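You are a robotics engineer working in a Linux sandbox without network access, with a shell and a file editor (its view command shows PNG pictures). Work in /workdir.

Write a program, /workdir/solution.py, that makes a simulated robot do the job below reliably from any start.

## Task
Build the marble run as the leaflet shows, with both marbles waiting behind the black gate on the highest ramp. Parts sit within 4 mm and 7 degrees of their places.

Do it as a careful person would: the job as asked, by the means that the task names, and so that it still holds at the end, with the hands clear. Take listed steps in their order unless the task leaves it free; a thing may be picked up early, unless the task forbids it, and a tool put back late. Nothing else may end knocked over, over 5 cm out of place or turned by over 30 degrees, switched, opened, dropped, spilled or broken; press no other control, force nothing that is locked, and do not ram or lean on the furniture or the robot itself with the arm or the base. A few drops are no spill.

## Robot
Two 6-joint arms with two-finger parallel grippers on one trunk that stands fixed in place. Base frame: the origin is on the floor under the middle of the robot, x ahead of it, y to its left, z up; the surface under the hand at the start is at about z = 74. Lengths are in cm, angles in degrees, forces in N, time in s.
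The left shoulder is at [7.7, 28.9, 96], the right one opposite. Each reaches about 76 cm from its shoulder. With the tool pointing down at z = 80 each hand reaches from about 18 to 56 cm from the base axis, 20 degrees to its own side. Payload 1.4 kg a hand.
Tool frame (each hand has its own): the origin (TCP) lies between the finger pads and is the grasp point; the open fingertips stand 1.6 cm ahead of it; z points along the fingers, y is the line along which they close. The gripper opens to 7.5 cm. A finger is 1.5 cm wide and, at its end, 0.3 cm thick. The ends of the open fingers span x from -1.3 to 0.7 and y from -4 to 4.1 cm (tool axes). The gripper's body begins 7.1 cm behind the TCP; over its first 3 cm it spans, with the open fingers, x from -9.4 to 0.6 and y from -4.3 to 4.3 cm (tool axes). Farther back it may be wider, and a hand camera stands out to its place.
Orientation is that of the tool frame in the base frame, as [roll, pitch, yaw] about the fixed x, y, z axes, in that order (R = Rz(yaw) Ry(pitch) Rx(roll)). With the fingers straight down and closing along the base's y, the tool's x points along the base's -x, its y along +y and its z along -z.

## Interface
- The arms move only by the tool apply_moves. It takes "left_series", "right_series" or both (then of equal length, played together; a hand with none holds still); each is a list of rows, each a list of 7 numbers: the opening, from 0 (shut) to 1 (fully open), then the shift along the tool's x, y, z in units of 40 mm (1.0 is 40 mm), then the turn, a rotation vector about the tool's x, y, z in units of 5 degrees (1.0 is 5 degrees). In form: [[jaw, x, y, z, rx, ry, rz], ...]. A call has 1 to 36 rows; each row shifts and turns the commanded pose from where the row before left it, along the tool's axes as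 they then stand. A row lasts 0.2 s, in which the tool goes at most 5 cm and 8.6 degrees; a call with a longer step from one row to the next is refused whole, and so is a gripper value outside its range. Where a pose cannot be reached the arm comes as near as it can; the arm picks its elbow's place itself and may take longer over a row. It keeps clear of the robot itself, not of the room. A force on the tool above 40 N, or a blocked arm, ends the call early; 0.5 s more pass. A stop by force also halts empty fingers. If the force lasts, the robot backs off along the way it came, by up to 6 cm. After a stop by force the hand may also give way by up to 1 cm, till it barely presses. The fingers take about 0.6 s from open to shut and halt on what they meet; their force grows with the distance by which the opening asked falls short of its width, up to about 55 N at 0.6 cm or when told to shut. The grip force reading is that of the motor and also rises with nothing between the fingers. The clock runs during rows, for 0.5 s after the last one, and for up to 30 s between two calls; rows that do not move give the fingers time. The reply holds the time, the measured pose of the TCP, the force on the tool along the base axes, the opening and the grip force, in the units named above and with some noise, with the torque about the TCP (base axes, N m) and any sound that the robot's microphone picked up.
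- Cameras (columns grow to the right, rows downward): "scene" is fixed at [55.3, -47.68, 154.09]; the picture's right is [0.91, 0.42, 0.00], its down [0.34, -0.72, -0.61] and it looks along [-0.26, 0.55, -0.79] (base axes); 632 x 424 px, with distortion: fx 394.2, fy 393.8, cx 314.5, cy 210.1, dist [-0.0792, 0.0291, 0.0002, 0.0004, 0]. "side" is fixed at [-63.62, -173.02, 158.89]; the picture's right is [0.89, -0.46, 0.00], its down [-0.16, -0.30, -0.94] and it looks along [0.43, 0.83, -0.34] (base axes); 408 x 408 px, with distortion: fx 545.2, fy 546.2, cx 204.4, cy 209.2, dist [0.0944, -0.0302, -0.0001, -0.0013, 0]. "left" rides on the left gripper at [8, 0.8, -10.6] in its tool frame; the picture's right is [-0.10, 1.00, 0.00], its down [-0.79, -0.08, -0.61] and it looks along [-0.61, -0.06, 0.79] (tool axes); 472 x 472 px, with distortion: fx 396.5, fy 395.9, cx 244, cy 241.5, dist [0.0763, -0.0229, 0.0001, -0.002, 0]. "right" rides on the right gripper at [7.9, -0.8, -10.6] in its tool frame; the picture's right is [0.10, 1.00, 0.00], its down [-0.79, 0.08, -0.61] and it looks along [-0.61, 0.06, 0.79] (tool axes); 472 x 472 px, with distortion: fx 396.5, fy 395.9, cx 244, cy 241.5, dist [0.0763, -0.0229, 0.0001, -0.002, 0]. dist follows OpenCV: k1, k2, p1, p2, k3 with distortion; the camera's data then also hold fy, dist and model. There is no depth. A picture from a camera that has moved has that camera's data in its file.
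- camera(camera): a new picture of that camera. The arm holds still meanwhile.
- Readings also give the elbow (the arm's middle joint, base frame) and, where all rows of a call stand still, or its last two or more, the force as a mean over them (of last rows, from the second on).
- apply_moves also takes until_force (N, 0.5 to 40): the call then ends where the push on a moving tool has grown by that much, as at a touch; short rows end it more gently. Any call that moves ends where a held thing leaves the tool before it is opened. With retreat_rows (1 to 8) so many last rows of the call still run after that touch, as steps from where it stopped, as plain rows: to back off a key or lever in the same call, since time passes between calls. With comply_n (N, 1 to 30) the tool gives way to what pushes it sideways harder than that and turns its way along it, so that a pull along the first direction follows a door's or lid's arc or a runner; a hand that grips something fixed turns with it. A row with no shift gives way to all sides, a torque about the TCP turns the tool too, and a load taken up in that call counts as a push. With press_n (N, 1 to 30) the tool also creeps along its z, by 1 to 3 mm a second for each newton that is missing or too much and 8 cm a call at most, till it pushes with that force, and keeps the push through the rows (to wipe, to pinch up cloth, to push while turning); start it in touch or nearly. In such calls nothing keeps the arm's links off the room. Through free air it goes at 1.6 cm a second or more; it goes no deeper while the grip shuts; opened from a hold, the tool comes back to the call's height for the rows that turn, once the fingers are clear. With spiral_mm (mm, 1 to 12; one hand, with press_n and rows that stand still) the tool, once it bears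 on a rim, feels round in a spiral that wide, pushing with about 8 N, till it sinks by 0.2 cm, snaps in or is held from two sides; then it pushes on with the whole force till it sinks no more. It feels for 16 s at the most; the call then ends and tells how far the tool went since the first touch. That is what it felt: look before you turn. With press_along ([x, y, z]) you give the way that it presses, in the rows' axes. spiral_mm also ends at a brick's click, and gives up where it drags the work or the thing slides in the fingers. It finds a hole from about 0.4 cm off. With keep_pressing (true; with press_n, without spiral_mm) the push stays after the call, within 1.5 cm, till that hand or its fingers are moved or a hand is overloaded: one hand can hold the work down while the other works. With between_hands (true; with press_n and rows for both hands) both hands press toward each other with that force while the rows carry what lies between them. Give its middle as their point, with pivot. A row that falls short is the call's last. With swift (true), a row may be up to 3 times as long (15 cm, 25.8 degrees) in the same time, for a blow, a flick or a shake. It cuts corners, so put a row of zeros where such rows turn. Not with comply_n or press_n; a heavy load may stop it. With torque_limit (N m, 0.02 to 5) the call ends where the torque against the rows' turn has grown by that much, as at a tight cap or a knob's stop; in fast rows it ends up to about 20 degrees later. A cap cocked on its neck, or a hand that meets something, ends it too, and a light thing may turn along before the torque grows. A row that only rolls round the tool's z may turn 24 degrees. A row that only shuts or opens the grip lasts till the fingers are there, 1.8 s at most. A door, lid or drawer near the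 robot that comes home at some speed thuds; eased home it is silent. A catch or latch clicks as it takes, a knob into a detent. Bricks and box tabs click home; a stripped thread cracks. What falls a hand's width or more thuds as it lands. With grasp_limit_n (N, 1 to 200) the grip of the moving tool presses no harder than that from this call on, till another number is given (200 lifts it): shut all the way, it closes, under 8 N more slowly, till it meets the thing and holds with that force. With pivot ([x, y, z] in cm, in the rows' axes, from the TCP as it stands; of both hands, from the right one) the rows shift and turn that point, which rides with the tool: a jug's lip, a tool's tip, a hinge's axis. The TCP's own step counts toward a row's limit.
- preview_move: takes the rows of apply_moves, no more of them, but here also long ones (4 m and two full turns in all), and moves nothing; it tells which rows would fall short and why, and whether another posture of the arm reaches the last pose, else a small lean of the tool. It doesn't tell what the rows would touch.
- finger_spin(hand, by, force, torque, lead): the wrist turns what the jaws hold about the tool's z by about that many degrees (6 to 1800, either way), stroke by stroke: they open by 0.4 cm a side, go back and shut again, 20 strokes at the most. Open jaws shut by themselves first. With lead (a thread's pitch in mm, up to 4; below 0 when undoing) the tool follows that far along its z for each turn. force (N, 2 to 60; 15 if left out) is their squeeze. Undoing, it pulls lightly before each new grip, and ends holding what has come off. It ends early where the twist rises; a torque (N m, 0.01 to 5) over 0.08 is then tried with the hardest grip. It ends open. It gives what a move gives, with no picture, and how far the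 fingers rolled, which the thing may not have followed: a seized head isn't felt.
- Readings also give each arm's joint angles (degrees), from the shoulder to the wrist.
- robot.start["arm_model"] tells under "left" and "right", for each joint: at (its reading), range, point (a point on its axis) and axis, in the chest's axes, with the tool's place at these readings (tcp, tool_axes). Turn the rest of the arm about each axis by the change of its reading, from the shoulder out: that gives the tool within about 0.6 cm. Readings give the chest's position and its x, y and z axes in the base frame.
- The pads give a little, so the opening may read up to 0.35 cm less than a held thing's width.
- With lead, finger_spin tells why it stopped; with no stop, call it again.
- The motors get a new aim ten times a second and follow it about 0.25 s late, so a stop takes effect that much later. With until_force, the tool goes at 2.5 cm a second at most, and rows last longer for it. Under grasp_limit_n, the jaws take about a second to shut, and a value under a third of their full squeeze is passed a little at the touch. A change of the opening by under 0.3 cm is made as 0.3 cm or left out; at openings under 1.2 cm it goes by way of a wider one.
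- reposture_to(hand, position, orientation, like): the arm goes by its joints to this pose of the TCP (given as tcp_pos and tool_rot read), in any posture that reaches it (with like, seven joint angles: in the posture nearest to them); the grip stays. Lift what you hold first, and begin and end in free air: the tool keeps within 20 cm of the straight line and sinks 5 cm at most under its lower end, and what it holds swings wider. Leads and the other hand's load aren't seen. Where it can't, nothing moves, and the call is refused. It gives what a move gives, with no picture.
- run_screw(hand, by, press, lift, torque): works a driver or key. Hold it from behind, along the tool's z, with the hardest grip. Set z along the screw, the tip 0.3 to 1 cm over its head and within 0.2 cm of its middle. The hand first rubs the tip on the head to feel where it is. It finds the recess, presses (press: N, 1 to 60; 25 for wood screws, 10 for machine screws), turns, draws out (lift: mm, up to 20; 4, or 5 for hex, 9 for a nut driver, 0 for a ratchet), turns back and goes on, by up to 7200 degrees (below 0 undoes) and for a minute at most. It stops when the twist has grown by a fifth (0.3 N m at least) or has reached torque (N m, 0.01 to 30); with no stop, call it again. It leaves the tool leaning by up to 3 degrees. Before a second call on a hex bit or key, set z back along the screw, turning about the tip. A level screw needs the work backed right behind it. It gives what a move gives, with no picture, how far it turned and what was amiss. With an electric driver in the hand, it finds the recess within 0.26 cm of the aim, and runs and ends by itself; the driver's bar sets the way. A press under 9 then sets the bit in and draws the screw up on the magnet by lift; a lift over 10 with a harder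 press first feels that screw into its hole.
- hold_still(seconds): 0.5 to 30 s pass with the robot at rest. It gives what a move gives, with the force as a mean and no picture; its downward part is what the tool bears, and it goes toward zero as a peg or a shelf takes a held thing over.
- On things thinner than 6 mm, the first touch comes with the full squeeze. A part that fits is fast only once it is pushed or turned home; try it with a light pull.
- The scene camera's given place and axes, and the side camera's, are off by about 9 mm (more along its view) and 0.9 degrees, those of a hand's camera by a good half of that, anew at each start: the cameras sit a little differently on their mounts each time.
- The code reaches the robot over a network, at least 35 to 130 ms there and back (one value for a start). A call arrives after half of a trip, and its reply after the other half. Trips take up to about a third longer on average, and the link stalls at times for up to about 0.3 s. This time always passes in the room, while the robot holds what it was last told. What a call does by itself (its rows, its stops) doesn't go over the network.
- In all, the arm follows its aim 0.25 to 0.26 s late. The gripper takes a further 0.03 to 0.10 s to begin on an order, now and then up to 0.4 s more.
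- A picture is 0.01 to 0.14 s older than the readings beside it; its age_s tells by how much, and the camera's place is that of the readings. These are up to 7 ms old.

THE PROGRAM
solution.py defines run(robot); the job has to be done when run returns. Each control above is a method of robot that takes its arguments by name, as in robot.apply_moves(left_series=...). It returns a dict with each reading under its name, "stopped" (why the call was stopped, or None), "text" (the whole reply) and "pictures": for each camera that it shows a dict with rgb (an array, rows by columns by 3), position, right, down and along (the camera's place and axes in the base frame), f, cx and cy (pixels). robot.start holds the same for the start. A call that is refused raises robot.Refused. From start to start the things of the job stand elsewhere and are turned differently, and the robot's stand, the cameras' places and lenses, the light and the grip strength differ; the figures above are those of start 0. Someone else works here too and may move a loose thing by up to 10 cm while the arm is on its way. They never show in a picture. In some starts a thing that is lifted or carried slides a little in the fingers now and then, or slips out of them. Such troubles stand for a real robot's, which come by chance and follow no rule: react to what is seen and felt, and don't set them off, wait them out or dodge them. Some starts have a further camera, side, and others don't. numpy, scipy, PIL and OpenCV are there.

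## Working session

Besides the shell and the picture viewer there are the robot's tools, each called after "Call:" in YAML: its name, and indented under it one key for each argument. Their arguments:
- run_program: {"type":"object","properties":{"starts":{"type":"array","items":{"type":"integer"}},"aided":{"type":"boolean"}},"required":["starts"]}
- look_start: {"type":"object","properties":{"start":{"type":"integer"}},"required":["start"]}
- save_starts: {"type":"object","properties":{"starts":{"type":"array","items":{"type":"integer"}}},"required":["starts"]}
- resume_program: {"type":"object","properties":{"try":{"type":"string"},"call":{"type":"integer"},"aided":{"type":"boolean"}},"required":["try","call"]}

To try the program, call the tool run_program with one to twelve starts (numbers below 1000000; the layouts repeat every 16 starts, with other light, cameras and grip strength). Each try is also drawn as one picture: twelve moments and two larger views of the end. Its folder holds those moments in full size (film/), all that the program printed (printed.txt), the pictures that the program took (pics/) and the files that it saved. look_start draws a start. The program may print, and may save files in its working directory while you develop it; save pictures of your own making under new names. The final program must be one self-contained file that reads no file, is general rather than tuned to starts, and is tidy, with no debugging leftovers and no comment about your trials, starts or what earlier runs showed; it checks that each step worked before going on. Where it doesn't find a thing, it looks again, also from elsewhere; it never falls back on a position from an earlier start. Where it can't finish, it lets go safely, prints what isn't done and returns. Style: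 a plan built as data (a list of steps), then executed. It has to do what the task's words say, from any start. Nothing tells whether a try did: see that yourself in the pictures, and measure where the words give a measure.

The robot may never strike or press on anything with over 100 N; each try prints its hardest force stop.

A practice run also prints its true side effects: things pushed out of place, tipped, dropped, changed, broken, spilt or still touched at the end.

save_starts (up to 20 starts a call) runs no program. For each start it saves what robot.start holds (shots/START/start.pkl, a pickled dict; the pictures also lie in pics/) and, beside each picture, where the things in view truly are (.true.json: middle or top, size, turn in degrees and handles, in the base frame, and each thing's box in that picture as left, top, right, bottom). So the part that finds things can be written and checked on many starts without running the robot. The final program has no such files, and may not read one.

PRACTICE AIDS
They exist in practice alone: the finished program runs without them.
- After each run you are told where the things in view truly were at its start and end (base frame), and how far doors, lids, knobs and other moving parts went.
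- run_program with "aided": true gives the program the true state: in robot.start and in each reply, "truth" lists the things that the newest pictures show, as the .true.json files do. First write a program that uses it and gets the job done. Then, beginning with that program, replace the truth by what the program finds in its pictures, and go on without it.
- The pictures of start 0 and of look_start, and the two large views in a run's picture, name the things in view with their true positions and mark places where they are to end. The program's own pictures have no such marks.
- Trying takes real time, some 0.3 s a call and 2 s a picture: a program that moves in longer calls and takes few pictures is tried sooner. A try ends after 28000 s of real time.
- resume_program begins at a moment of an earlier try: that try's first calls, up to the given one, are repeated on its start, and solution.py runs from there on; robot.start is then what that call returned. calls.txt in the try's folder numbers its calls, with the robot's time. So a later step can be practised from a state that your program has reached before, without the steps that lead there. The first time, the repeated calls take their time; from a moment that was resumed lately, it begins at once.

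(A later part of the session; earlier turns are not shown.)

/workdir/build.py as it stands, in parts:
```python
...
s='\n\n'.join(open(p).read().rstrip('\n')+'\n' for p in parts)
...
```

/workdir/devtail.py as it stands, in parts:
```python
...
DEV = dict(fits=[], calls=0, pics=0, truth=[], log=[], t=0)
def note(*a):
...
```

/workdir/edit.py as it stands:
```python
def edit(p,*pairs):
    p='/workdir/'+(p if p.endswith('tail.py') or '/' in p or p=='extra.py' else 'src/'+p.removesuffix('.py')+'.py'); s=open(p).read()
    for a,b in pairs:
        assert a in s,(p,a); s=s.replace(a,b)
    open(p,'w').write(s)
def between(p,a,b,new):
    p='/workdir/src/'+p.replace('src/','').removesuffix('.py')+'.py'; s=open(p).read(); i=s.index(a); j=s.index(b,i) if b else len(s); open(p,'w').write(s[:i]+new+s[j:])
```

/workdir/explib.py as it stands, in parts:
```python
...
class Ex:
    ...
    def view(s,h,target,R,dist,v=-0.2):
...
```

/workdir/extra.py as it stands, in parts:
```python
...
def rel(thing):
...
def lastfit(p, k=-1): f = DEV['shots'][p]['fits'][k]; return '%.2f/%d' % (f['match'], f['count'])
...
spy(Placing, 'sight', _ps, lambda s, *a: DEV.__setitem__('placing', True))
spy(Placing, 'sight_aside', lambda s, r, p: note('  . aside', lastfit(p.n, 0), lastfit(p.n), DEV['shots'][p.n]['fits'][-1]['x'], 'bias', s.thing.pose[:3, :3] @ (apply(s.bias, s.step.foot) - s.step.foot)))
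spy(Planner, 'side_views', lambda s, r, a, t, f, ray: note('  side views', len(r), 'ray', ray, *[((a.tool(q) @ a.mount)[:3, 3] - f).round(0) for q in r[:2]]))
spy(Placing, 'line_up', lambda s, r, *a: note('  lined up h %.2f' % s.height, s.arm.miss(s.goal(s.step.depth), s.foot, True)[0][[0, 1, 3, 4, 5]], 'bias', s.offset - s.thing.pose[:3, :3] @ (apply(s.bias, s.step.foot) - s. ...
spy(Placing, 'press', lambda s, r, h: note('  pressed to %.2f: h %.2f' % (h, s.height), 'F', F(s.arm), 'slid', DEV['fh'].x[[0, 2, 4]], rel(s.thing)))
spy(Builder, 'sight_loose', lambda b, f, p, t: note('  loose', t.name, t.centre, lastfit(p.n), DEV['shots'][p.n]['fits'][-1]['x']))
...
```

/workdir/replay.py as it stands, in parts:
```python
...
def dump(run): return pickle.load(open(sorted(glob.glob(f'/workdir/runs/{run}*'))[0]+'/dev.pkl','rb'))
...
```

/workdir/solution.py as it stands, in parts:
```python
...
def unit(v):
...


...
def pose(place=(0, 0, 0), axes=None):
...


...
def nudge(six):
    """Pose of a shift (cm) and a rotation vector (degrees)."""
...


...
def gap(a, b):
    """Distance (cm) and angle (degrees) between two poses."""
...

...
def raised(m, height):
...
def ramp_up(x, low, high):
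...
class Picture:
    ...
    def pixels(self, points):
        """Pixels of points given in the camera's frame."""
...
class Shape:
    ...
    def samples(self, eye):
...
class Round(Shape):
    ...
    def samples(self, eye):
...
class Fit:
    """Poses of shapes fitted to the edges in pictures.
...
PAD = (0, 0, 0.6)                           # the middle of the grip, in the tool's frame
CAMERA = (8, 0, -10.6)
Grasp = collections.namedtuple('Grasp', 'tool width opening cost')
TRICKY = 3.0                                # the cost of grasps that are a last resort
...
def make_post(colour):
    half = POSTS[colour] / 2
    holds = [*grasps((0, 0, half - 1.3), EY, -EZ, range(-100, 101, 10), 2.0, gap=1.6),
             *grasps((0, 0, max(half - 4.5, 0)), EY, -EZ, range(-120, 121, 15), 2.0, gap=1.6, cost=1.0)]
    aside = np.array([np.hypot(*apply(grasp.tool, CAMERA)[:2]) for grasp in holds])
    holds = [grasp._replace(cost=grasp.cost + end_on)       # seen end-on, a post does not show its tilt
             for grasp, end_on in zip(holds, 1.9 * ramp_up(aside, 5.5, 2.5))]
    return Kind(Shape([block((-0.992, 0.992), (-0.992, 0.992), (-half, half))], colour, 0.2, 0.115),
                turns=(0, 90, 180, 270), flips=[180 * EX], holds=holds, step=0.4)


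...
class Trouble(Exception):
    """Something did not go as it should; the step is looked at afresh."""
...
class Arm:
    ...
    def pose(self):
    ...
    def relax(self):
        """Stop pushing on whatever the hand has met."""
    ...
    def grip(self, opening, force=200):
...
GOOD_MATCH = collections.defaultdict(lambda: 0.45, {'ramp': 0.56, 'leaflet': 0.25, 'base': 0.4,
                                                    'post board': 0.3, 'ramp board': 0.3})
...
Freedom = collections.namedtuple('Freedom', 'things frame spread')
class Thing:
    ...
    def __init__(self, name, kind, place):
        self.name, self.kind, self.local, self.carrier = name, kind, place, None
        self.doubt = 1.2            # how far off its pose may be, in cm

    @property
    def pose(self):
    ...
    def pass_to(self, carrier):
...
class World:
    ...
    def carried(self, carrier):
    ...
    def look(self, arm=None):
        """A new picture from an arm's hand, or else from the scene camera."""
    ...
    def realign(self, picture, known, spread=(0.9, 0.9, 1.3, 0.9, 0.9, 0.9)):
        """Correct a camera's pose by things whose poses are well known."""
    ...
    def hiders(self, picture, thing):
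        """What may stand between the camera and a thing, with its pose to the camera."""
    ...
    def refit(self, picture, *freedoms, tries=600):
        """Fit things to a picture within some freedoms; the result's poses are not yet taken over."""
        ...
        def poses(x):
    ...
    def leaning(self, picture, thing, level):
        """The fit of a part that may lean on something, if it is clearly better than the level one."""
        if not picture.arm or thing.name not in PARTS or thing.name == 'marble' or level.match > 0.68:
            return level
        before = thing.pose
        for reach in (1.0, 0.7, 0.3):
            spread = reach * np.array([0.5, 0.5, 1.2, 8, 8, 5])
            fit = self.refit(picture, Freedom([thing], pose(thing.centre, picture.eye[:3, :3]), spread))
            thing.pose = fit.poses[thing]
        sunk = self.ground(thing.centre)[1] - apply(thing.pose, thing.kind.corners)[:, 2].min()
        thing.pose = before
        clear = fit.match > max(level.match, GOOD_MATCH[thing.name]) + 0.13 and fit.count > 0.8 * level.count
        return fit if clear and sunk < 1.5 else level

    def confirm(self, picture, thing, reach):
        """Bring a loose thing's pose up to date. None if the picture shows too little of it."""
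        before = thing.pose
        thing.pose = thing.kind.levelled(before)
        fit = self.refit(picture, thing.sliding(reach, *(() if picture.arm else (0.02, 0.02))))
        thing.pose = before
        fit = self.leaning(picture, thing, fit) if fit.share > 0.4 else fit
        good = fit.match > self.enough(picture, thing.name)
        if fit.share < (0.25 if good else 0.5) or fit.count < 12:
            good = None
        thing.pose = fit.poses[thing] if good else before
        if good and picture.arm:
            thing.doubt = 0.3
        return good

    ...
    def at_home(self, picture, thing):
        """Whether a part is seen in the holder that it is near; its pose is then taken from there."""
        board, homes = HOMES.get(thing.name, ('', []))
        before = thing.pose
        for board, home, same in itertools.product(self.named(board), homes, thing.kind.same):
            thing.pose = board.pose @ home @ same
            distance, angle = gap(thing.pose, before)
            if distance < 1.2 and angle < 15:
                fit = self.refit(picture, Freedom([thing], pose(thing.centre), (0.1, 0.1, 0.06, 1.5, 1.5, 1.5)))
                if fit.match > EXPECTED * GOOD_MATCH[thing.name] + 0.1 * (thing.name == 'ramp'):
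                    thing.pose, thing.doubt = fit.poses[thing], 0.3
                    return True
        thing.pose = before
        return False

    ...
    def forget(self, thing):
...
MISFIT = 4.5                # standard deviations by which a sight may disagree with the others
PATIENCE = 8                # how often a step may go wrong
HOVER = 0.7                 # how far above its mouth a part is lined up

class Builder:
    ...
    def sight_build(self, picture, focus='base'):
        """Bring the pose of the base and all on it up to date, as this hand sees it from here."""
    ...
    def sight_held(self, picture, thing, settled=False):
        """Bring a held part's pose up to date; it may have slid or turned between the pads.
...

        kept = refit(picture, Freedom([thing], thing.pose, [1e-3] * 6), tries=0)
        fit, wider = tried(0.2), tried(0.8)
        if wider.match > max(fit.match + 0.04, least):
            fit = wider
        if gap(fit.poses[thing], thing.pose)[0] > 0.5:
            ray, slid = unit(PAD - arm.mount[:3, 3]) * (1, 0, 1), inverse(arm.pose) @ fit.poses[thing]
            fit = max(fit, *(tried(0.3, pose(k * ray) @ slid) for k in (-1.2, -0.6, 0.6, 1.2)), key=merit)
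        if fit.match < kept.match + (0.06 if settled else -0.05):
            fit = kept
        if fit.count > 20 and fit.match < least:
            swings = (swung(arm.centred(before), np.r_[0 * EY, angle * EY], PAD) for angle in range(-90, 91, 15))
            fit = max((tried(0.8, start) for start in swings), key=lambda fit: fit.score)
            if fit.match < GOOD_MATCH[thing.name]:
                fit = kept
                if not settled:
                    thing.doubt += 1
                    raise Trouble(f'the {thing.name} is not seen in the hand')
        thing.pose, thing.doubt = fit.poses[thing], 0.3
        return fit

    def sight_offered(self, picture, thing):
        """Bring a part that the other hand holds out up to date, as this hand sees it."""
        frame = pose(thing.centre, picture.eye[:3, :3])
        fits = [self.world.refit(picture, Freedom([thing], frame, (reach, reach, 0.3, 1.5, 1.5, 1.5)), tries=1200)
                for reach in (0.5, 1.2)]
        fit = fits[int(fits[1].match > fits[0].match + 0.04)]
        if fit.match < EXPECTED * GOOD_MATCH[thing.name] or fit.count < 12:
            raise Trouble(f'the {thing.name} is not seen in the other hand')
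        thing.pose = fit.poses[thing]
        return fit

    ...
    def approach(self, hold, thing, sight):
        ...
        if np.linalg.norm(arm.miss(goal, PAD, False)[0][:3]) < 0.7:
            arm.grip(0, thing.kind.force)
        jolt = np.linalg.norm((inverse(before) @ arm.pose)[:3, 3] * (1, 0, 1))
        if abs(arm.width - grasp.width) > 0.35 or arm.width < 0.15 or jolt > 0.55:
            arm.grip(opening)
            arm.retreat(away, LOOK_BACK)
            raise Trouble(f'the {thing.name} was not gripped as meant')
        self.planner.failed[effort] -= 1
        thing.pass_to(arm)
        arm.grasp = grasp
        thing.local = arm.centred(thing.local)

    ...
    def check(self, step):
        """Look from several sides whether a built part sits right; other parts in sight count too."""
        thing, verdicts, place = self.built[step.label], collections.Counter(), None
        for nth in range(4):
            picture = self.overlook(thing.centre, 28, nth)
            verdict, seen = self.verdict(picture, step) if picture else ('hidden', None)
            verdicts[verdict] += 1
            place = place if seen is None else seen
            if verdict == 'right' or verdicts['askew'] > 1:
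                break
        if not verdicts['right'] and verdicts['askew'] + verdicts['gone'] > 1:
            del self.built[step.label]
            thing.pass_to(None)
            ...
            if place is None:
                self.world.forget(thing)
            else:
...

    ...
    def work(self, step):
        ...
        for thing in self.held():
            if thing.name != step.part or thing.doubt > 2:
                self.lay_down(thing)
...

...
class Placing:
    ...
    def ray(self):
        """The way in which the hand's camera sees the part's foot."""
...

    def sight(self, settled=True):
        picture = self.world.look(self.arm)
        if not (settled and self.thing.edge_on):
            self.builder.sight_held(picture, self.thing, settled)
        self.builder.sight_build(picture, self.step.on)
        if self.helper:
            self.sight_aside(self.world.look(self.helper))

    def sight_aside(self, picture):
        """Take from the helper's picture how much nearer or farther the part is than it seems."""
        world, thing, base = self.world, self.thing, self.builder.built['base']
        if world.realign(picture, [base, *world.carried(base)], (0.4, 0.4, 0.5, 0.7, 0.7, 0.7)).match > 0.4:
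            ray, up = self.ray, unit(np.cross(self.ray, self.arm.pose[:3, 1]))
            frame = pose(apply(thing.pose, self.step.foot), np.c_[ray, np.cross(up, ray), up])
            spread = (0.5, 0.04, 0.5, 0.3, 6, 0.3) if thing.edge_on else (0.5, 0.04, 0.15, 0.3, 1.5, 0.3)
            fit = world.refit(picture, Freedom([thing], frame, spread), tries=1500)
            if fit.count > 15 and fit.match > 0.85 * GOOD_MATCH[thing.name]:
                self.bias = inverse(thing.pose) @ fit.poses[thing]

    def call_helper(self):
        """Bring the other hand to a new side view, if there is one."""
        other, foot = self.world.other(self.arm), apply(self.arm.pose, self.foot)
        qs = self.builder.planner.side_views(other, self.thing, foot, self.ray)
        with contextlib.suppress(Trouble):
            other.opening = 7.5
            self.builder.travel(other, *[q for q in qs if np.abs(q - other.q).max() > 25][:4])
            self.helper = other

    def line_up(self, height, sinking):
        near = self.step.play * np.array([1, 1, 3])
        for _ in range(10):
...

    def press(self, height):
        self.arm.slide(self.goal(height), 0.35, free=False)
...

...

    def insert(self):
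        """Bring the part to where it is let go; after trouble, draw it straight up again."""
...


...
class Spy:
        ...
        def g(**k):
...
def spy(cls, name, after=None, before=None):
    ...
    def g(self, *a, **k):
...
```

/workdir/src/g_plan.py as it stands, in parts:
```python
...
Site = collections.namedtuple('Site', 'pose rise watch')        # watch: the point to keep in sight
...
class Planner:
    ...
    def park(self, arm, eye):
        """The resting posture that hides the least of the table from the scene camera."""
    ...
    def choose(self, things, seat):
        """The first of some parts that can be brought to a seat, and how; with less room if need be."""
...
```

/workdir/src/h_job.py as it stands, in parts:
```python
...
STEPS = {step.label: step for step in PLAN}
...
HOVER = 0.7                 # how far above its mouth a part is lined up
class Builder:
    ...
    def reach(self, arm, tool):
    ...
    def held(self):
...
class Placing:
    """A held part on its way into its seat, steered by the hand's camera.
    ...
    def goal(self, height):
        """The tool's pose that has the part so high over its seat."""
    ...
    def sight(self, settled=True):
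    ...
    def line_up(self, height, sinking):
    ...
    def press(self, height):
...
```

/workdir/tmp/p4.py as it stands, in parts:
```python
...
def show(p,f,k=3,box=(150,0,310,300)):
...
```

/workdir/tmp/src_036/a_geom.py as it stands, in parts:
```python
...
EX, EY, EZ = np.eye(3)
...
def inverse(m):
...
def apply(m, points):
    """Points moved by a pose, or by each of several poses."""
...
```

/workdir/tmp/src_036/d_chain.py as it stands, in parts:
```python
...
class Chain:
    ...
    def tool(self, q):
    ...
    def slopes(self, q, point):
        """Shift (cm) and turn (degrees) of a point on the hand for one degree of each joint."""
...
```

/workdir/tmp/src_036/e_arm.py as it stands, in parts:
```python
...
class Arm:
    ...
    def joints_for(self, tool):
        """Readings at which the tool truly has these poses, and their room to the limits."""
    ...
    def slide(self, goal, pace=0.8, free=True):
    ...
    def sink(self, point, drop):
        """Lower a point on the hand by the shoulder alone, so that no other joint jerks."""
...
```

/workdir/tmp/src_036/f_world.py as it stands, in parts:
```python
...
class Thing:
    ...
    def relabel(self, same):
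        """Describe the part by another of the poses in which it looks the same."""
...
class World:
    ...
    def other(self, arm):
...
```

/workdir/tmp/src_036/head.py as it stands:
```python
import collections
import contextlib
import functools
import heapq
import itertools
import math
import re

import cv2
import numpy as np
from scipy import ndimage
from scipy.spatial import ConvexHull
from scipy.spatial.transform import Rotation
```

View /workdir/tmp/m.png

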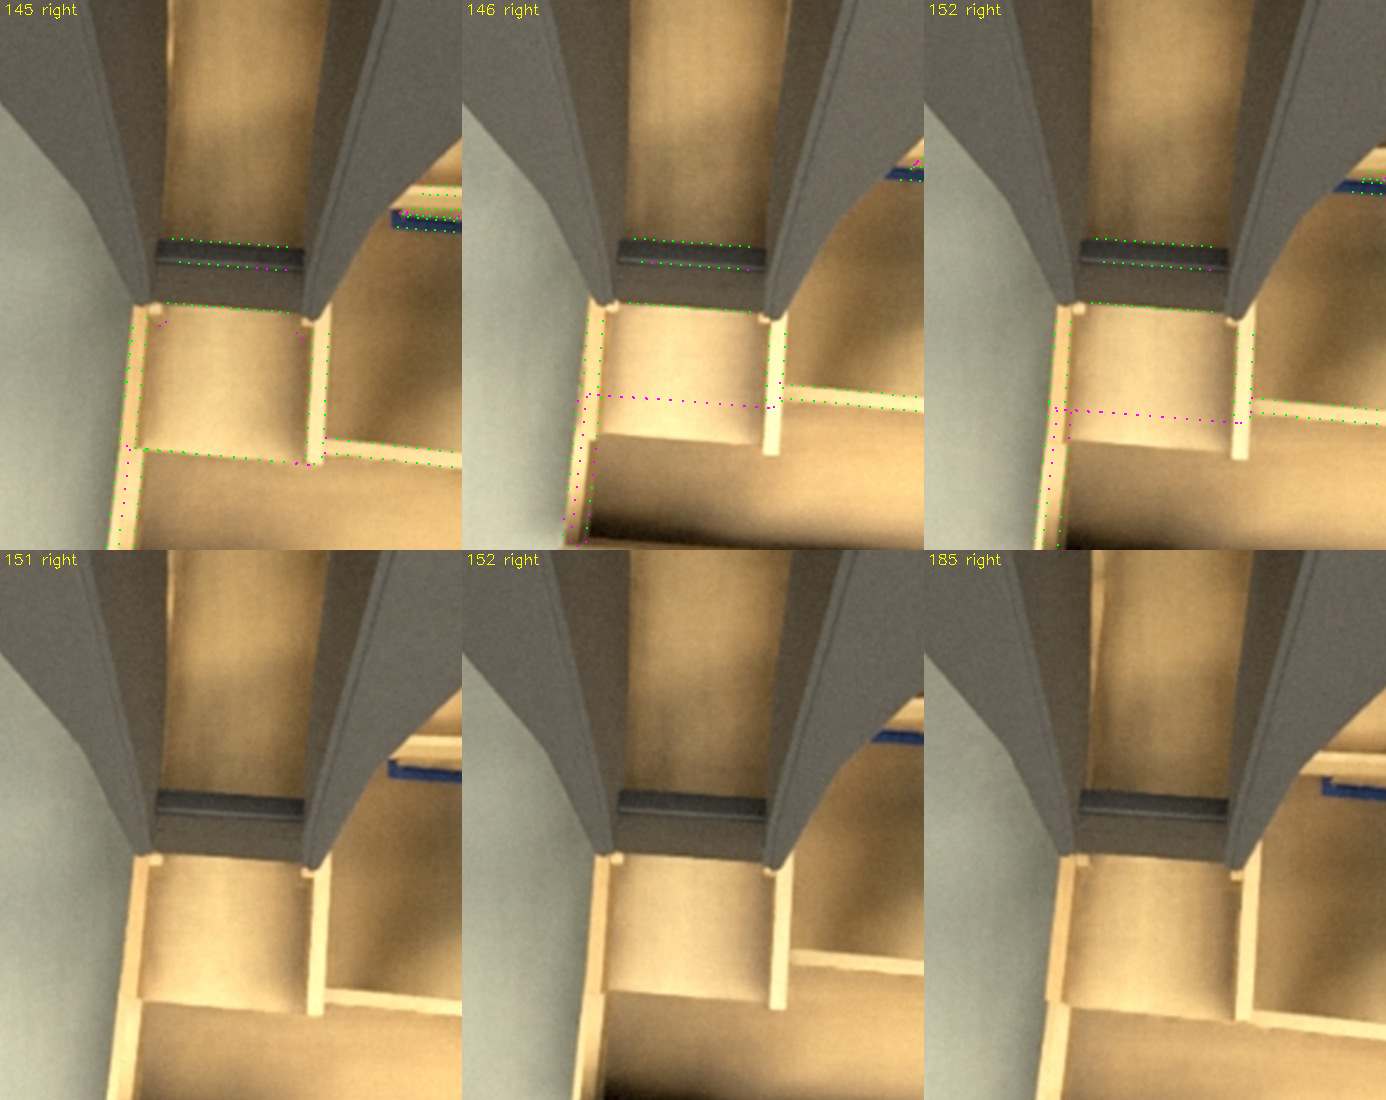

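```bash
cd /workdir && python3 view.py 038_start114 4 1.6 35:0@130,150,340,400 36:0@130,150,340,400 36@130,150,340,400 37:0@130,150,340,400 && python3 - <<'E'
from replay import *
D=dump('038_start114')
for n in (35,36,37):
    S=D['shots'][n]
    print(n,[(f['names'][0][:4],round(float(f['match']),2),f['count'],f['x'].round(1).tolist()) for f in S['fits']][:9])
E
```

```text
35; right; blue  0.56/58
36; right; blue  0.48/48
36; right; blue  0.59/43; base+cup 0.87/156
37; right; blue  0.01/20
35 [('blue', 0.56, 58, [-0.0, 0.0, 0.0, -0.0, -0.0, 0.0]), ('blue', 0.56, 60, [0.0, -0.0, -0.0, -0.2, 0.4, 0.2]), ('blue', 0.56, 60, [0.0, -0.0, -0.0, -0.2, 0.5, 0.2]), ('base', 0.85, 166, [0.0, -0.0, 0.0, -0.0, 0.0, 0.0])]
36 [('blue', 0.48, 48, [0.0, 0.0, -0.0, -0.0, 0.0, 0.0]), ('blue', 0.51, 49, [0.1, -0.0, -0.1, -0.1, 0.4, 0.0]), ('blue', 0.59, 43, [-0.2, -0.0, -0.1, -0.0, 19.1, 0.0]), ('base', 0.87, 156, [-0.0, -0.1, 0.0, -0.4, -0.1, -0.0])]
37 [('blue', 0.01, 20, [-0.0, 0.0, 0.0, -0.0, 0.0, 0.0]), ('blue', 0.82, 18, [0.1, -0.0, 0.1, 0.0, 0.5, -0.0]), ('blue', 0.82, 18, [0.1, -0.0, 0.1, 0.0, 0.5, -0.0]), ('base', 0.41, 107, [0.0, -0.0, 0.1, 0.0, 0.1, 0.1]), ('base', 0.36, 118, [-0.1, 0.1, 0.3, 0.9, -0.2, 0.8])]
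```

View /workdir/tmp/m.png

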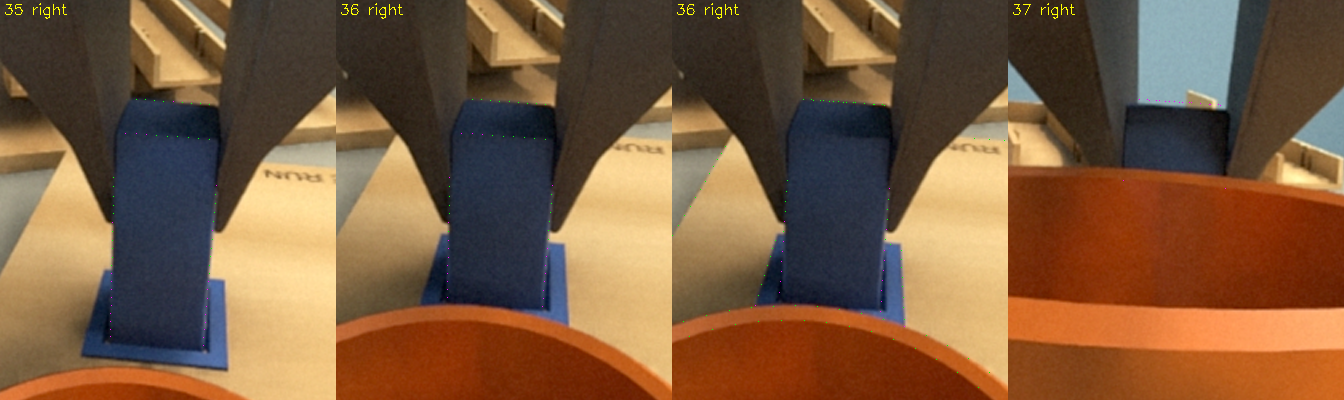

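```bash
cd /workdir && cat resume.py; cat > tmp/x13.py <<'E'
def run(robot):
    b = Builder(robot); w = b.world; step = STEPS['gate']; thing, = b.held(); arm = thing.carrier
    seat = b.seat(step); site = Site(seat, step.depth + 3, apply(seat, step.foot) + (step.depth + 0.3) * EZ)
    _, actions = b.planner.choose([thing], site); hold = actions[0][1]
    thing.relabel(inverse(hold.turn)); P = Placing(b, thing, step); b.park(w.other(arm)); b.reach(arm, P.goal(step.depth + 3)); P.sight(False)
    mouth = step.depth
    def off():
        S = b.seat(step); return (S[:3, :3].T @ (apply(arm.pose, P.foot) - S[:3, 3]) - (0, 0, mouth)).round(2)
    for ox, oy in [(0, .08), (0, -.08), (.08, 0), (-.08, 0), (0, 0), (.08, .08), (-.08, -.08), (.08, -.08), (-.08, .08), (0, .15), (0, -.15), (0.15, 0)]:
        P.offset = b.seat(step)[:3, :3] @ (ox, oy, 0)
        q, _ = arm.joints_for(P.goal(mouth)); q[1] += HOVER / arm.chain.slopes(q, apply(P.goal(mouth), P.foot))[2, 1]
        arm.slide(arm.tool(q), 0.6); P.line_up(mouth, True); o1 = off()
        arm.sink(P.foot, max(P.height - mouth + 0.35, 0.1)); P.sight(); o2 = off(); n = DEV['pics']
        P.press(mouth - 1.0); o3 = off()
        note('EXP', (ox, oy), 'lined', o1, 'sunk', o2, 'pic', n, 'pressed', o3)
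        arm.slide(P.goal(mouth + 1.6), 0.6); P.sight()
E
python3 build.py resume 038_start114 403 exp tmp/x13.py
```

```text
_init = Builder.__init__
def _resumed(b, robot):
    st, S = RESUME; robot.start = st; keep = Arm.resync; Arm.resync = lambda a: None
    _init(b, robot); Arm.resync = keep; DEV['calls'], DEV['pics'] = S['call'], S['pic']; DEV['start'] = st
    w = b.world; w.things = [Thing(t['name'], w.kinds[t['name']], t['local']) for t in S['things']]
    for t, d in zip(w.things, S['things']):
        c = d['carrier']; vars(t).update(d); t.carrier = None if c is None else w.things[c] if isinstance(c, int) else w.arms[c == 'left']
    for a, d in zip(w.arms, S['arms']): vars(a).update(d); a.grasp = a.grasp and Grasp(*a.grasp)
    b.checked = set(S.get('checked', S['built']))
    for k, v in S.get('woods', {}).items(): w.woods[k and w.arms[k == 'left']] = v
    b.built = {k: w.things[i] for k, i in S['built'].items()}; DEV['builder'] = b; DEV['world'] = w
Builder.__init__ = _resumed
Builder.survey = lambda b: None
resume 038_start114 call 403
2808 lines
```

Call:
resume_program:
  try: "038_start114"
  call: 403
  aided: true

```text
start 114: the program ran to its end; ended at 1208 s after 264 calls; force stops 0; side effects: mr gate is still touched; picture: runs/039_start114/film.png
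truly, at the start (base frame, cm): marble run base middle [44.0, 4.0, 75.5], turned 153.0 degrees; catch cup middle [41.0, -21.9, 76.3], turned -90.0 degrees; red post middle [54.5, -21.4, 83.2], turned -90.0 degrees; wooden ramp middle [34.5, 29.4, 78.4], turned -93.0 degrees; yellow post middle [54.6, -28.9, 81.4], turned -90.0 degrees; wooden ramp middle [40.8, 29.1, 78.4], turned -93.0 degrees; green post middle [48.5, -21.4, 79.6], turned -90.0 degrees; wooden ramp middle [47.2, 28.7, 78.4], turned -93.0 degrees; blue post middle [48.6, -28.9, 77.8], turned -90.0 degrees; wooden ramp middle [53.6, 28.4, 78.4], turned -93.0 degrees; start gate middle [41.1, -29.9, 76.7], turned -90.0 degrees; glass marble middle [29.3, -14.4, 75.2], turned 56.0 degrees; glass marble middle [33.8, -27.9, 76.3], turned -90.0 degrees; ramp board middle [43.2, 29.0, 75.6], turned -93.0 degrees; post board middle [43.6, -25.4, 75.1], turned -90.0 degrees
truly, at the end (base frame, cm): marble run base middle [44.0, 4.0, 75.5], turned 153.0 degrees; catch cup middle [35.6, 0.8, 78.0], turned -161.0 degrees; red post middle [40.4, -0.9, 82.9], turned -27.0 degrees; wooden ramp middle [39.4, 8.2, 81.6], turned -117.0 degrees; yellow post middle [48.9, 0.4, 81.1], turned -27.0 degrees; wooden ramp middle [48.2, 8.6, 85.2], turned 153.0 degrees; green post middle [47.6, 8.9, 79.3], turned -27.0 degrees; wooden ramp middle [48.6, -0.2, 88.9], turned 63.0 degrees; blue post middle [39.1, 7.6, 77.5], turned 153.0 degrees; wooden ramp middle [39.9, -0.6, 92.4], turned -27.0 degrees; start gate middle [43.3, -2.4, 96.3], turned -27.0 degrees; glass marble middle [29.3, -14.4, 75.2], turned 56.0 degrees; glass marble middle [33.8, -27.9, 76.3], turned -90.0 degrees; post board middle [43.6, -25.4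, 75.1], turned -90.0 degrees; marble run leaflet middle [75.6, -3.2, 87.3], turned -83.0 degrees; ramp board middle [43.2, 29.0, 75.6], turned -93.0 degrees
[667c 263p 82s] end, robot time 1207.9
```

```bash
cd /workdir && grep "EXP" runs/039_start114/log.txt | sed 's/^\[[^]]*\] //; s/  */ /g'
```

```text
EXP (0, 0.08) lined [-0.01 0.11 0.08] sunk [0.02 0.13 0.06] pic 145 pressed [ 0.58 0.49 -0.18]
EXP (0, -0.08) lined [ 0.03 -0.06 0.3 ] sunk [ 0.04 -0.06 0.06] pic 156 pressed [ 0.87 -0.02 -0.08]
EXP (0.08, 0) lined [0.02 0. 0.29] sunk [0.11 0.01 0.03] pic 169 pressed [ 0.66 0.03 -0.12]
EXP (-0.08, 0) lined [-0.03 0.04 0.29] sunk [-0.03 0.01 -0.21] pic 182 pressed [-0. -0.08 -1.23]
EXP (0, 0) lined [0.06 0. 0.26] sunk [0.06 0.01 0.05] pic 189 pressed [ 1.01 0.01 -0.13]
EXP (0.08, 0.08) lined [0.13 0.1 0.24] sunk [0.15 0.1 0.1 ] pic 195 pressed [ 0.84 0.1 -0.11]
EXP (-0.08, -0.08) lined [0.02 0.05 0.28] sunk [-0.02 0.06 0.07] pic 208 pressed [ 0.8 0.09 -0.03]
EXP (0.08, -0.08) lined [ 0.09 -0.22 0.31] sunk [0.13 0.07 0.11] pic 221 pressed [ 1.15 0.07 -0.05]
EXP (-0.08, 0.08) lined [-0.08 0.09 0.1 ] sunk [-0.09 0.11 0.09] pic 226 pressed [ 0.56 0.25 -0.03]
EXP (0, 0.15) lined [0.05 0.18 0.36] sunk [0.16 0.41 0.11] pic 239 pressed [ 1.09 0.73 -0.18]
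EXP (0, -0.15) lined [ 0.02 -0.15 0.37] sunk [ 0.09 -0.04 0.03] pic 251 pressed [ 1.02 0. -0.15]
EXP (0.15, 0) lined [0.2 0.03 0.44] sunk [0.24 0.14 0.03] pic 261 pressed [ 0.98 0.17 -0.12]
```

```bash
cd /workdir && python3 - <<'E'
from edit import *
between('h_job','    def sight(self, settled=True):','    def call_helper','''    def sight(self, settled=True):
        picture = self.world.look(self.arm)
        if not (settled and (self.thing.edge_on or self.helper)):
            self.builder.sight_held(picture, self.thing, settled)
        fit = self.builder.sight_build(picture, self.step.on)
        if self.helper and not self.sight_aside(picture, self.world.look(self.helper), fit.count if fit else 30):
            self.builder.sight_held(picture, self.thing, settled)

    def sight_aside(self, own, aside, count):
        """Fit the part to the pictures of both hands; the own one shows the build by count samples."""
        world, thing, base = self.world, self.thing, self.builder.built['base']
        if world.realign(aside, [base, *world.carried(base)], (0.4, 0.4, 0.5, 0.7, 0.7, 0.7)).match < 0.4:
            return False
        pad, up = self.arm.pose @ pose(PAD), unit(np.cross(self.ray, self.arm.pose[:3, 1]))
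        axes, start = np.c_[self.ray, np.cross(up, self.ray), up], thing.pose

        def places(x):
            held = pad @ nudge(x[:6]) @ inverse(pad) @ start
            return held, pose(axes @ x[6:]) @ held

        fit = Fit([(picture, thing.kind.shape, world.hiders(picture, thing)) for picture in (own, aside)],
                  lambda x: [inverse(picture.eye) @ place for picture, place in zip((own, aside), places(x))],
                  (0.25, 0.02, 0.25, 0.2, 4, 0.3, 0.4, 0.04 + 6 / count, 0.1 + 6 / count), 3000)
        if fit.count < 20 or len(fit.outlines[1]) < 15 or fit.match < 0.85 * GOOD_MATCH[thing.name]:
            return False
        thing.pose, seen = places(fit.x)
        self.bias = inverse(thing.pose) @ seen
        return True

''')
between('h_job','    def press(self, height):','    def insert(self):','''    def press(self, lined_up, height):
        """Push on toward a height, with the hand over the seat as it was lined up."""
        tool = pose(self.offset) @ self.builder.seat(self.step) @ inverse(lined_up)
        self.arm.slide(raised(tool, self.arm.pose[2, 3] - tool[2, 3] + height - self.height), 0.35, free=False)
        self.arm.relax()
        self.sight()

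    def enter(self):
        """Line the part up just over the mouth, sink it in by the shoulder alone, and press it home."""
        arm, mouth = self.arm, self.step.depth
        q, _ = arm.joints_for(self.goal(mouth))
        slope = arm.chain.slopes(q, apply(self.goal(mouth), self.foot))[:3, 1]
        q[1] += HOVER / slope[2]
        arm.slide(arm.tool(q), 0.6)
        self.line_up(mouth, True)
        lined_up = self.thing.local @ self.bias
        straight = np.linalg.norm(slope[:2] / slope[2]) < 0.15
        arm.sink(self.foot, max(self.height - mouth + (0.9 if straight else 0.35), 0.1))
        if straight:
            self.sight()
        else:
            self.press(lined_up, mouth - 1.0)
        for beyond in (0.4, 0.9):
            if 0.2 < self.height < mouth - 0.25:
                self.press(lined_up, -beyond)

    def seek(self):
        """Try for the mouth, first where it seems to be, then on a spiral drawn out along the camera's view."""
        mouth = self.step.depth
        for nth in range(TRIES):
            if nth % 4 == 1 or not nth and (self.ray[2] > -0.6 or self.thing.edge_on):
                self.call_helper()
                self.sight()
            level = self.ray * (1, 1, 0)
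            along, across = math.sqrt(max(nth - 1, 0) / TRIES) * np.array([math.cos(2.4 * nth), math.sin(2.4 * nth)])
            self.offset = along * (0.1 + 0.5 * level @ level) * unit(level) + across * 0.08 * unit(np.cross(EZ, level))
            self.enter()
            if self.height < min(0.35, mouth * (0.3 + 0.08 * nth)):
                return
            self.arm.slide(self.goal(mouth + 1.6), 0.6)
            self.sight()
        raise Trouble(f'the {self.thing.name} does not go in')

''')
edit('h_job',("HOVER = 0.7 ","TRIES = 14                  # how often a part is tried for its mouth with one grip\nHOVER = 0.7 "),
("PATIENCE = 8 ","PATIENCE = 11"),
("""        if fit.match < kept.match + (0.06 if settled else -0.05):
""","""        if fit.match < kept.match + (0.06 + gap(fit.poses[thing], thing.pose)[1] / 120 if settled else -0.05):
"""),
("""                    thing.doubt += 1
                    raise""","""                    raise"""),
("""        thing.pose, thing.doubt = fit.poses[thing], 0.3
        return fit

    def sight_offered""","""        thing.pose = fit.poses[thing]
        return fit

    def sight_offered"""),
("""        fits = [self.world.refit(picture, Freedom([thing], frame, (reach, reach, 0.3, 1.5, 1.5, 1.5)), tries=1200)
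                for reach in (0.5, 1.2)]
        fit = fits[int(fits[1].match > fits[0].match + 0.04)]
""","""        freedoms = [Freedom([thing], frame, (reach, reach, 0.3, 1.5, 1.5, 1.5)) for reach in (0.5, 1.2)]
        freedoms += [Freedom([thing], thing.carrier.pose @ pose(PAD), (0.6, 0.6, 0.6, 1.5, 9, 1.5))]
        fits = [self.world.refit(picture, freedom, tries=2000) for freedom in freedoms]
        fit = fits[np.argmax([fit.match - 0.04 * k for k, fit in enumerate(fits)])]
"""),
("thing.name != step.part or thing.doubt > 2:","thing.name != step.part or thing.mishaps > 2:"),
("""            arm = thing.carrier
            arm.grip(0, thing.kind.force)
""","""            arm = thing.carrier
            thing.mishaps += 1
            arm.grip(0, thing.kind.force)
"""),
("""        thing.pass_to(arm)
        arm.grasp = grasp
""","""        thing.pass_to(arm)
        arm.grasp, thing.doubt = grasp, 0.3
"""),
("""        thing.doubt = 0.3
        self.world.forget(thing)""","""        self.world.forget(thing)"""))
edit('f_world',("""        self.doubt = 1.2            # how far off its pose may be, in cm
""","""        self.doubt = 1.2            # how far off its pose may be, in cm
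        self.mishaps = 0            # how often something went wrong while it was held
"""))
edit('c_parts',("""    aside = np.array([np.hypot(*apply(grasp.tool, CAMERA)[:2]) for grasp in holds])
    holds = [grasp._replace(cost=grasp.cost + end_on)       # seen end-on, a post does not show its tilt
             for grasp, end_on in zip(holds, 1.9 * ramp_up(aside, 5.5, 2.5))]
""","""    # The hand's camera is to see the post's foot, and not from above, where its tilt does not show.
    feet = np.array([apply(inverse(grasp.tool), -half * EZ) for grasp in holds])
    aside = np.array([np.hypot(*apply(grasp.tool, CAMERA)[:2]) for grasp in holds])
    blind = 1.9 * ramp_up(aside, 5.5, 2.5) + 2.3 * ramp_up(unit(feet - CAMERA) @ GAZE, 0.89, 0.84)
    holds = [grasp._replace(cost=grasp.cost + cost) for grasp, cost in zip(holds, blind)]
"""),("CAMERA = (8, 0, -10.6)\n","CAMERA, GAZE = (8, 0, -10.6), (-0.61, 0, 0.79)      # the hand's camera and the way it looks\n"))
edit('extra.py',("""spy(Placing, 'sight_aside', lambda s, r, p: note('  . aside', lastfit(p.n, 0), lastfit(p.n), DEV['shots'][p.n]['fits'][-1]['x'], 'bias', s.thing.pose[:3, :3] @ (apply(s.bias, s.step.foot) - s.step.foot)))""",
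"""spy(Fit, '__init__', lambda f, r, *a, **k: DEV.__setitem__('fit', f))
def _aside(s, r, o, p, c):
    f = DEV['fit']; note('  . aside', r, lastfit(p.n, 0), '%.2f/%d' % (f.match, f.count), ['%.2f/%d' % (np.mean(h), len(h)) for h in getattr(f, 'hits', []) if len(h)], f.x[[0, 2, 4]], 'bias', f.x[6:])
    if len(f.x) == 9 and hasattr(f, 'hits'):
        for q, ol, h in zip((o, p), f.outlines, f.hits): DEV['shots'][q.n]['fits'].append(dict(names=['joint'], poses=[s.thing.pose], known=[True], match=f.match, count=len(h), share=f.share, x=f.x, px=ol.pixels.astype(np.float32), hits=h))
spy(Placing, 'sight_aside', _aside)"""),
("spy(Placing, 'press', lambda s, r, h:","spy(Placing, 'enter', lambda s, r: note('  entered h %.2f' % s.height, rel(s.thing)))\nspy(Placing, 'press', lambda s, r, l, h:"))
E
python3 build.py; python3 - <<'E'
import sys; sys.path.insert(0,'/workdir')
import solution as S, numpy as np
for c in S.POSTS:
    k=S.make_post(c)
    print(c,[(round(np.degrees(np.arctan2(g.tool[0,2],-g.tool[2,2]))),round(g.cost,1)) for g in sorted(k.grasps,key=lambda g:(round(g.tool[2,3]+.6*g.tool[2,2]+.15*-g.tool[2,0],1),g.tool[0,2])) if g.tool[1,1]>0])
E
cat tmp/t4.py | head -40
```

```text
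2805 lines
blue [(-90, np.float64(1.6)), (-75, np.float64(1.5)), (-105, np.float64(1.6)), (-120, np.float64(1.6)), (-60, np.float64(1.4)), (-45, np.float64(3.2)), (-30, np.float64(3.1)), (-15, np.float64(1.4)), (0, np.float64(1.0)), (15, np.float64(1.1)), (30, np.float64(1.2)), (45, np.float64(1.3)), (60, np.float64(1.4)), (120, np.float64(1.6)), (75, np.float64(1.5)), (105, np.float64(1.6)), (90, np.float64(1.6)), (-90, np.float64(0.6)), (-80, np.float64(0.5)), (-100, np.float64(0.6)), (-70, np.float64(0.5)), (-60, np.float64(0.4)), (-50, np.float64(1.7)), (-40, np.float64(2.2)), (-30, np.float64(2.1)), (-20, np.float64(1.2)), (-10, np.float64(0.1)), (0, np.float64(0.0)), (10, np.float64(0.1)), (20, np.float64(0.1)), (30, np.float64(0.2)), (40, np.float64(0.3)), (50, np.float64(0.3)), (60, np.float64(0.4)), (70, np.float64(0.5)), (80, np.float64(0.5)), (100, np.float64(0.6)), (90, np.float64(0.6))]
green [(-90, np.float64(1.6)), (-75, np.float64(1.5)), (-105, np.float64(1.6)), (-120, np.float64(1.6)), (-60, np.float64(1.4)), (-45, np.float64(3.2)), (-30, np.float64(3.1)), (-15, np.float64(1.4)), (0, np.float64(1.0)), (15, np.float64(1.1)), (30, np.float64(1.2)), (45, np.float64(1.3)), (60, np.float64(1.4)), (120, np.float64(1.6)), (75, np.float64(1.5)), (105, np.float64(1.6)), (90, np.float64(1.6)), (-90, np.float64(0.6)), (-80, np.float64(0.5)), (-100, np.float64(0.6)), (-70, np.float64(0.5)), (-60, np.float64(0.4)), (-50, np.float64(1.7)), (-40, np.float64(2.2)), (-30, np.float64(2.1)), (-20, np.float64(1.2)), (-10, np.float64(0.1)), (0, np.float64(0.0)), (10, np.float64(0.1)), (20, np.float64(0.1)), (30, np.float64(0.2)), (40, np.float64(0.7)), (50, np.float64(1.9)), (60, np.float64(2.7)), (70, np.float64(2.8)), (80, np.float64(2.8)), (100, np.float64(2.9)), (90, np.float64(2.9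))]
yellow [(-90, np.float64(1.6)), (-75, np.float64(1.5)), (-105, np.float64(1.6)), (-120, np.float64(2.1)), (-60, np.float64(1.4)), (-45, np.float64(3.2)), (-30, np.float64(3.1)), (-15, np.float64(1.4)), (0, np.float64(1.0)), (15, np.float64(1.1)), (30, np.float64(1.2)), (45, np.float64(2.7)), (60, np.float64(3.7)), (120, np.float64(3.3)), (75, np.float64(3.8)), (105, np.float64(3.9)), (90, np.float64(3.9)), (-90, np.float64(0.6)), (-80, np.float64(0.5)), (-100, np.float64(0.8)), (-70, np.float64(0.5)), (-60, np.float64(0.4)), (-50, np.float64(1.7)), (-40, np.float64(2.2)), (-30, np.float64(2.1)), (-20, np.float64(1.2)), (-10, np.float64(0.1)), (0, np.float64(0.0)), (10, np.float64(0.1)), (20, np.float64(0.2)), (30, np.float64(2.0)), (40, np.float64(2.6)), (50, np.float64(2.6)), (60, np.float64(2.7)), (70, np.float64(2.8)), (80, np.float64(2.8)), (100, np.float64(2.9)), (90, np.float64(2.9))]
red [(-90, np.float64(1.6)), (-75, np.float64(1.5)), (-105, np.float64(2.9)), (-120, np.float64(3.9)), (-60, np.float64(1.4)), (-45, np.float64(3.2)), (-30, np.float64(3.1)), (-15, np.float64(1.4)), (0, np.float64(1.0)), (15, np.float64(1.1)), (30, np.float64(3.3)), (45, np.float64(3.6)), (60, np.float64(3.7)), (120, np.float64(3.9)), (75, np.float64(3.8)), (105, np.float64(3.9)), (90, np.float64(3.9)), (-90, np.float64(0.6)), (-80, np.float64(0.5)), (-100, np.float64(2.7)), (-70, np.float64(0.5)), (-60, np.float64(0.4)), (-50, np.float64(1.7)), (-40, np.float64(2.2)), (-30, np.float64(2.1)), (-20, np.float64(1.2)), (-10, np.float64(0.1)), (0, np.float64(0.0)), (10, np.float64(0.1)), (20, np.float64(1.8)), (30, np.float64(2.5)), (40, np.float64(2.6)), (50, np.float64(2.6)), (60, np.float64(2.7)), (70, np.float64(2.8)), (80, np.float64(2.8)), (100, np.float64(2.9)), (90, np.float64(2.9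))]
import sys; sys.path.insert(0,'/workdir')
from dev import *
load('a_geom','b_vision','c_parts','d_chain','e_arm','f_world','g_plan','h_job')
class Fake:
    class Refused(Exception): pass
    def __init__(s,n): s.start=start(n)
    def reposture_to(s,**k): return s.start
NAMES={'marble run base':'base','marble run leaflet':'leaflet','catch cup':'cup','wooden ramp':'ramp','start gate':'gate','glass marble':'marble'}
def world(n):
    b=Builder(Fake(n)); w=b.world; T=truth(n)
    for m in range(n+16,100,16):
        if os.path.exists(f'/workdir/shots/{m}'): T+=[t for t in truth(m) if t['name'] not in [u['name'] for u in T]]
    for t in T:
        name=NAMES.get(t['name'],t['name']); k=w.kinds[name]
        rest=min(k.rests,key=lambda r:abs(tilt_of(r)-t['tilt'])) if name in PARTS else np.eye(4)
        P=flat(0,0,0,t['yaw'])@rest; P[:3,3]+=np.array(t['centre'])-apply(P,k.middle); th=Thing(name,k,P); th.doubt=0.3; w.things.append(th)
    for a in w.arms: a.q=b.parks[a]; a.calibrated=True
    b.built['base']=w.named('base')[0]
    return b
if __name__=='__main__':
  for n in map(int,sys.argv[1:]):
    b=world(n); w=b.world; print('\nstart',n,b.lost(),end=': ')
    for step in PLAN:
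        t0=time.time(); things=[t for t in w.named(step.part) if t not in b.built.values()]
        if not things: print('none',step.label,end=''); break
        seat=b.seat(step); thing,acts=b.planner.choose(sorted(things,key=lambda t:-abs(t.centre[1])),Site(seat, step.depth + 3, apply(seat, step.foot) + (step.depth + 0.3) * EZ)); thing=thing or things[0]
        print('!'*(b.planner.slack>0),end='')
        print(step.part[:3],"FAIL" if not acts else ">".join(f"{h.arm.name[0].upper()}{h.cost:.1f}" for v,h,_ in acts)+f"g{acts[-1][1].grasp.cost:.1f}w{acts[-1][1].grasp.width:.1f}",f"{time.time()-t0:.0f}s",end=" | ",flush=True)
        thing.pose=b.built[step.on].pose@step.seat; thing.pass_to(b.built['base']); b.built[step.label]=thing
```

```bash
cd /workdir && (python3 tmp/t4.py 0 1 2 3 4 5 6 7 > tmp/o1.txt 2>&1 & python3 tmp/t4.py 8 9 10 11 12 13 14 15 > tmp/o2.txt 2>&1; wait); cat tmp/o1.txt tmp/o2.txt | sed 's/ [0-9]s / /g; s/w[0-9].[0-9]//g' | cut -c1-260; python3 build.py resume 038_start126 277
```

```text
start 0 []: cup R1.0>R1.0g0.0 | blu R1.0>R0.1g0.0 | ram L0.6>L0.5g1.3 | gre R1.6>R1.0g0.2 | ram L1.0>L0.8g0.1 | yel R0.3>R0.9g0.2 | ram L2.1>R3.4>R1.6g0.7 | red R0.2>R1.3g1.1 | ram L0.8>R5.2>R1.5g1.6 | gat R1.9>R2.0g0.3 | mar R1.5>R2.1g0.0 | mar R2.3>R2.7g0.0 
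start 1 []: cup R1.3>R1.4g0.1 | blu R1.5>R0.8g0.2 | ram L1.0>L0.7g0.1 | gre R1.6>R0.8g0.2 | ram L0.8>L2.0g0.0 | yel R0.2>R0.1g0.0 | ram L0.9>L0.7g0.1 | red R0.5>R1.0g1.0 | ram L0.9>L1.4g0.1 | gat R0.6>R0.4g0.1 | mar R1.4>R2.6g0.0 | mar L2.1>L1.5g0.0 | 
start 2 []: cup R1.3>R1.4g0.1 | blu R1.5>R1.2g0.2 | ram L0.9>L0.7g0.0 | gre R1.6>R1.4g0.2 | ram L0.9>L0.9g0.1 | yel R0.7>R0.9g1.2 | ram L1.1>R4.0>R2.8g1.7 | red R0.9>R0.8g1.1 | ram L1.3>L1.0g0.1 | gat R0.5>R1.1g0.1 | mar R1.4>R1.9g0.0 | mar R1.7>R1.9g0.0 | 
start 3 []: cup R2.7>R2.8g0.3 | blu R1.2>L5.0>L1.1g0.2 | ram L1.6>R3.8>L4.1>L1.3g0.2 | gre R1.7>R2.8g1.9 | ram L1.1>R3.9>R2.4g1.6 | yel R0.7>R1.6g1.2 | ram L2.0>L1.9g0.2 | red R1.7>R1.8g2.6 | ram R2.0>R3.2g1.7 | gat R1.6>R2.5g0.3 | mar L4.4>L2.0g0.0 | !mar L3.
start 4 []: cup R1.4>R1.4g0.1 | blu R1.6>R0.8g0.2 | ram L1.1>R3.5>R0.4g1.3 | gre R1.5>R0.8g0.2 | ram L0.4>L0.2g1.3 | yel R0.1>R0.6g0.1 | ram L1.0>L1.5g0.1 | red R0.2>R0.7g1.1 | ram L0.2>R3.9>L3.8>L2.1g0.3 | gat R1.4>R1.5g2.2 | mar R1.4>R1.9g0.0 | mar R1.4>R2.5
start 5 []: cup R1.0>R1.1g0.0 | blu R3.0>R0.5g0.0 | ram L0.9>L0.6g0.0 | gre R1.8>R0.8g0.2 | ram L0.8>L0.8g0.0 | yel R0.0>R0.0g0.0 | ram L1.1>L0.8g0.1 | red R0.4>R1.2g0.1 | ram L1.0>L0.9g0.1 | gat R0.3>R0.6g0.1 | mar R1.5>R2.3g0.0 | mar L1.8>L1.4g0.0 | 
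start 6 []: cup R1.5>R0.9g0.0 | blu R1.6>R0.8g0.2 | ram L0.9>L1.6g0.1 | gre R1.5>R1.1g0.2 | ram L0.7>L0.8g0.0 | yel R0.4>R0.3g0.2 | ram L2.6>L1.4g0.2 | red R1.0>R0.6g1.1 | ram L1.3>R5.0>R2.2g1.6 | gat R0.6>R0.7g0.1 | mar R1.7>R2.8g0.0 | mar R1.7>R2.8g0.0 | 
start 7 []: cup R1.4>R1.4g0.1 | blu R1.8>R1.0g0.2 | ram L2.6>R3.9>L3.7>L1.6g0.3 | gre R1.5>R0.9g0.2 | ram L2.0>L1.9g0.1 | yel R0.1>R0.0g0.0 | ram L0.9>L1.4g0.1 | red R0.1>R0.6g0.1 | ram L2.2>L1.6g0.1 | gat R0.7>R0.7g0.2 | mar R1.9>R2.0g0.0 | mar R1.5>R2.6g0.0 
start 8 []: cup R1.3>R1.4g0.1 | blu R0.1>R0.2g0.0 | ram L0.8>L0.7g0.0 | gre R1.6>R1.7g0.2 | ram L0.9>L0.7g0.1 | yel R0.8>R0.9g1.2 | ram L1.1>L1.6g0.5 | red R1.5>R0.7g1.1 | ram L1.2>L1.0g0.1 | gat R0.5>R1.5g0.1 | mar R1.4>R1.9g0.0 | mar R1.7>R1.9g0.0 | 
start 9 []: cup R1.3>R1.7g0.1 | blu R2.5>R0.8g0.2 | ram L0.8>L0.7g0.0 | gre R1.7>R0.8g0.2 | ram L0.8>L0.6g0.0 | yel R0.0>R0.7g0.0 | ram L0.8>L0.7g0.0 | red R0.9>R0.8g2.5 13s | ram L1.1>L0.9g0.1 | gat L2.2>L1.7g0.3 | mar R1.5>R2.3g0.0 | mar R1.6>R2.9g0.0 | 
start 10 []: cup R1.4>R0.9g0.0 | blu R0.1>R0.0g0.0 | ram L0.9>L0.7g0.0 | gre R1.5>R0.9g0.2 | ram L1.0>L1.0g0.1 | yel R0.1>R0.1g0.0 | ram L1.1>R3.9>R2.4g1.6 | red R0.1>R0.2g0.1 | ram L0.6>L0.5g1.3 | gat R0.5>R0.5g0.1 | mar R1.7>R1.4g0.0 | mar R1.9>R1.4g0.0 | 
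start 11 []: cup R1.3>R1.4g0.1 | blu R1.7>R0.2g0.1 | ram L1.9>L1.6g0.1 | gre R1.5>R1.0g0.2 | ram L1.0>L0.9g0.1 | yel R0.4>R0.5g0.2 | ram L1.9>L2.1g0.5 | red R0.2>R0.8g1.1 | ram L1.0>R4.0>R3.8g1.7 | gat R1.1>R1.9g0.2 | mar R1.4>R2.0g0.0 | mar R1.8>R2.1g0.0 | 
start 12 []: cup R1.4>R0.9g0.0 | blu R1.6>R1.0g0.2 | ram L2.3>L0.9g0.0 | gre R1.5>R1.0g0.2 | ram L1.0>L1.6g0.1 | yel R0.1>R0.2g0.1 | ram L0.1>R3.9>L3.8>L1.5g0.2 | red R0.1>R0.3g0.1 | ram R1.6>L4.5>L1.8g0.8 | gat R0.6>R0.4g0.1 | mar R1.5>R1.5g0.0 | Traceback (m
  File "/workdir/tmp/t4.py", line 26, in <module>
    seat=b.seat(step); thing,acts=b.planner.choose(sorted(things,key=lambda t:-abs(t.centre[1])),Site(seat, step.depth + 3, apply(seat, step.foot) + (step.depth + 0.3) * EZ)); thing=thing or things[0]
                                  ~~~~~~~~~~~~~~~~^^^^^^^^^^^^^^^^^^^^^^^^^^^^^^^^^^^^^^^^^^^^^^^^^^^^^^^^^^^^^^^^^^^^^^^^^^^^^^^^^^^^^^^^^^^^^^^^^^^^^^^^^^^^^^^^^^^^^^^^^^^^
  File "g_plan", line 260, in choose
  File "g_plan", line 269, in route
  File "g_plan", line 152, in holds
  File "e_arm", line 133, in allowed
AttributeError: 'Fake' object has no attribute 'preview_move'
resume 038_start126 call 277
2821 lines
```

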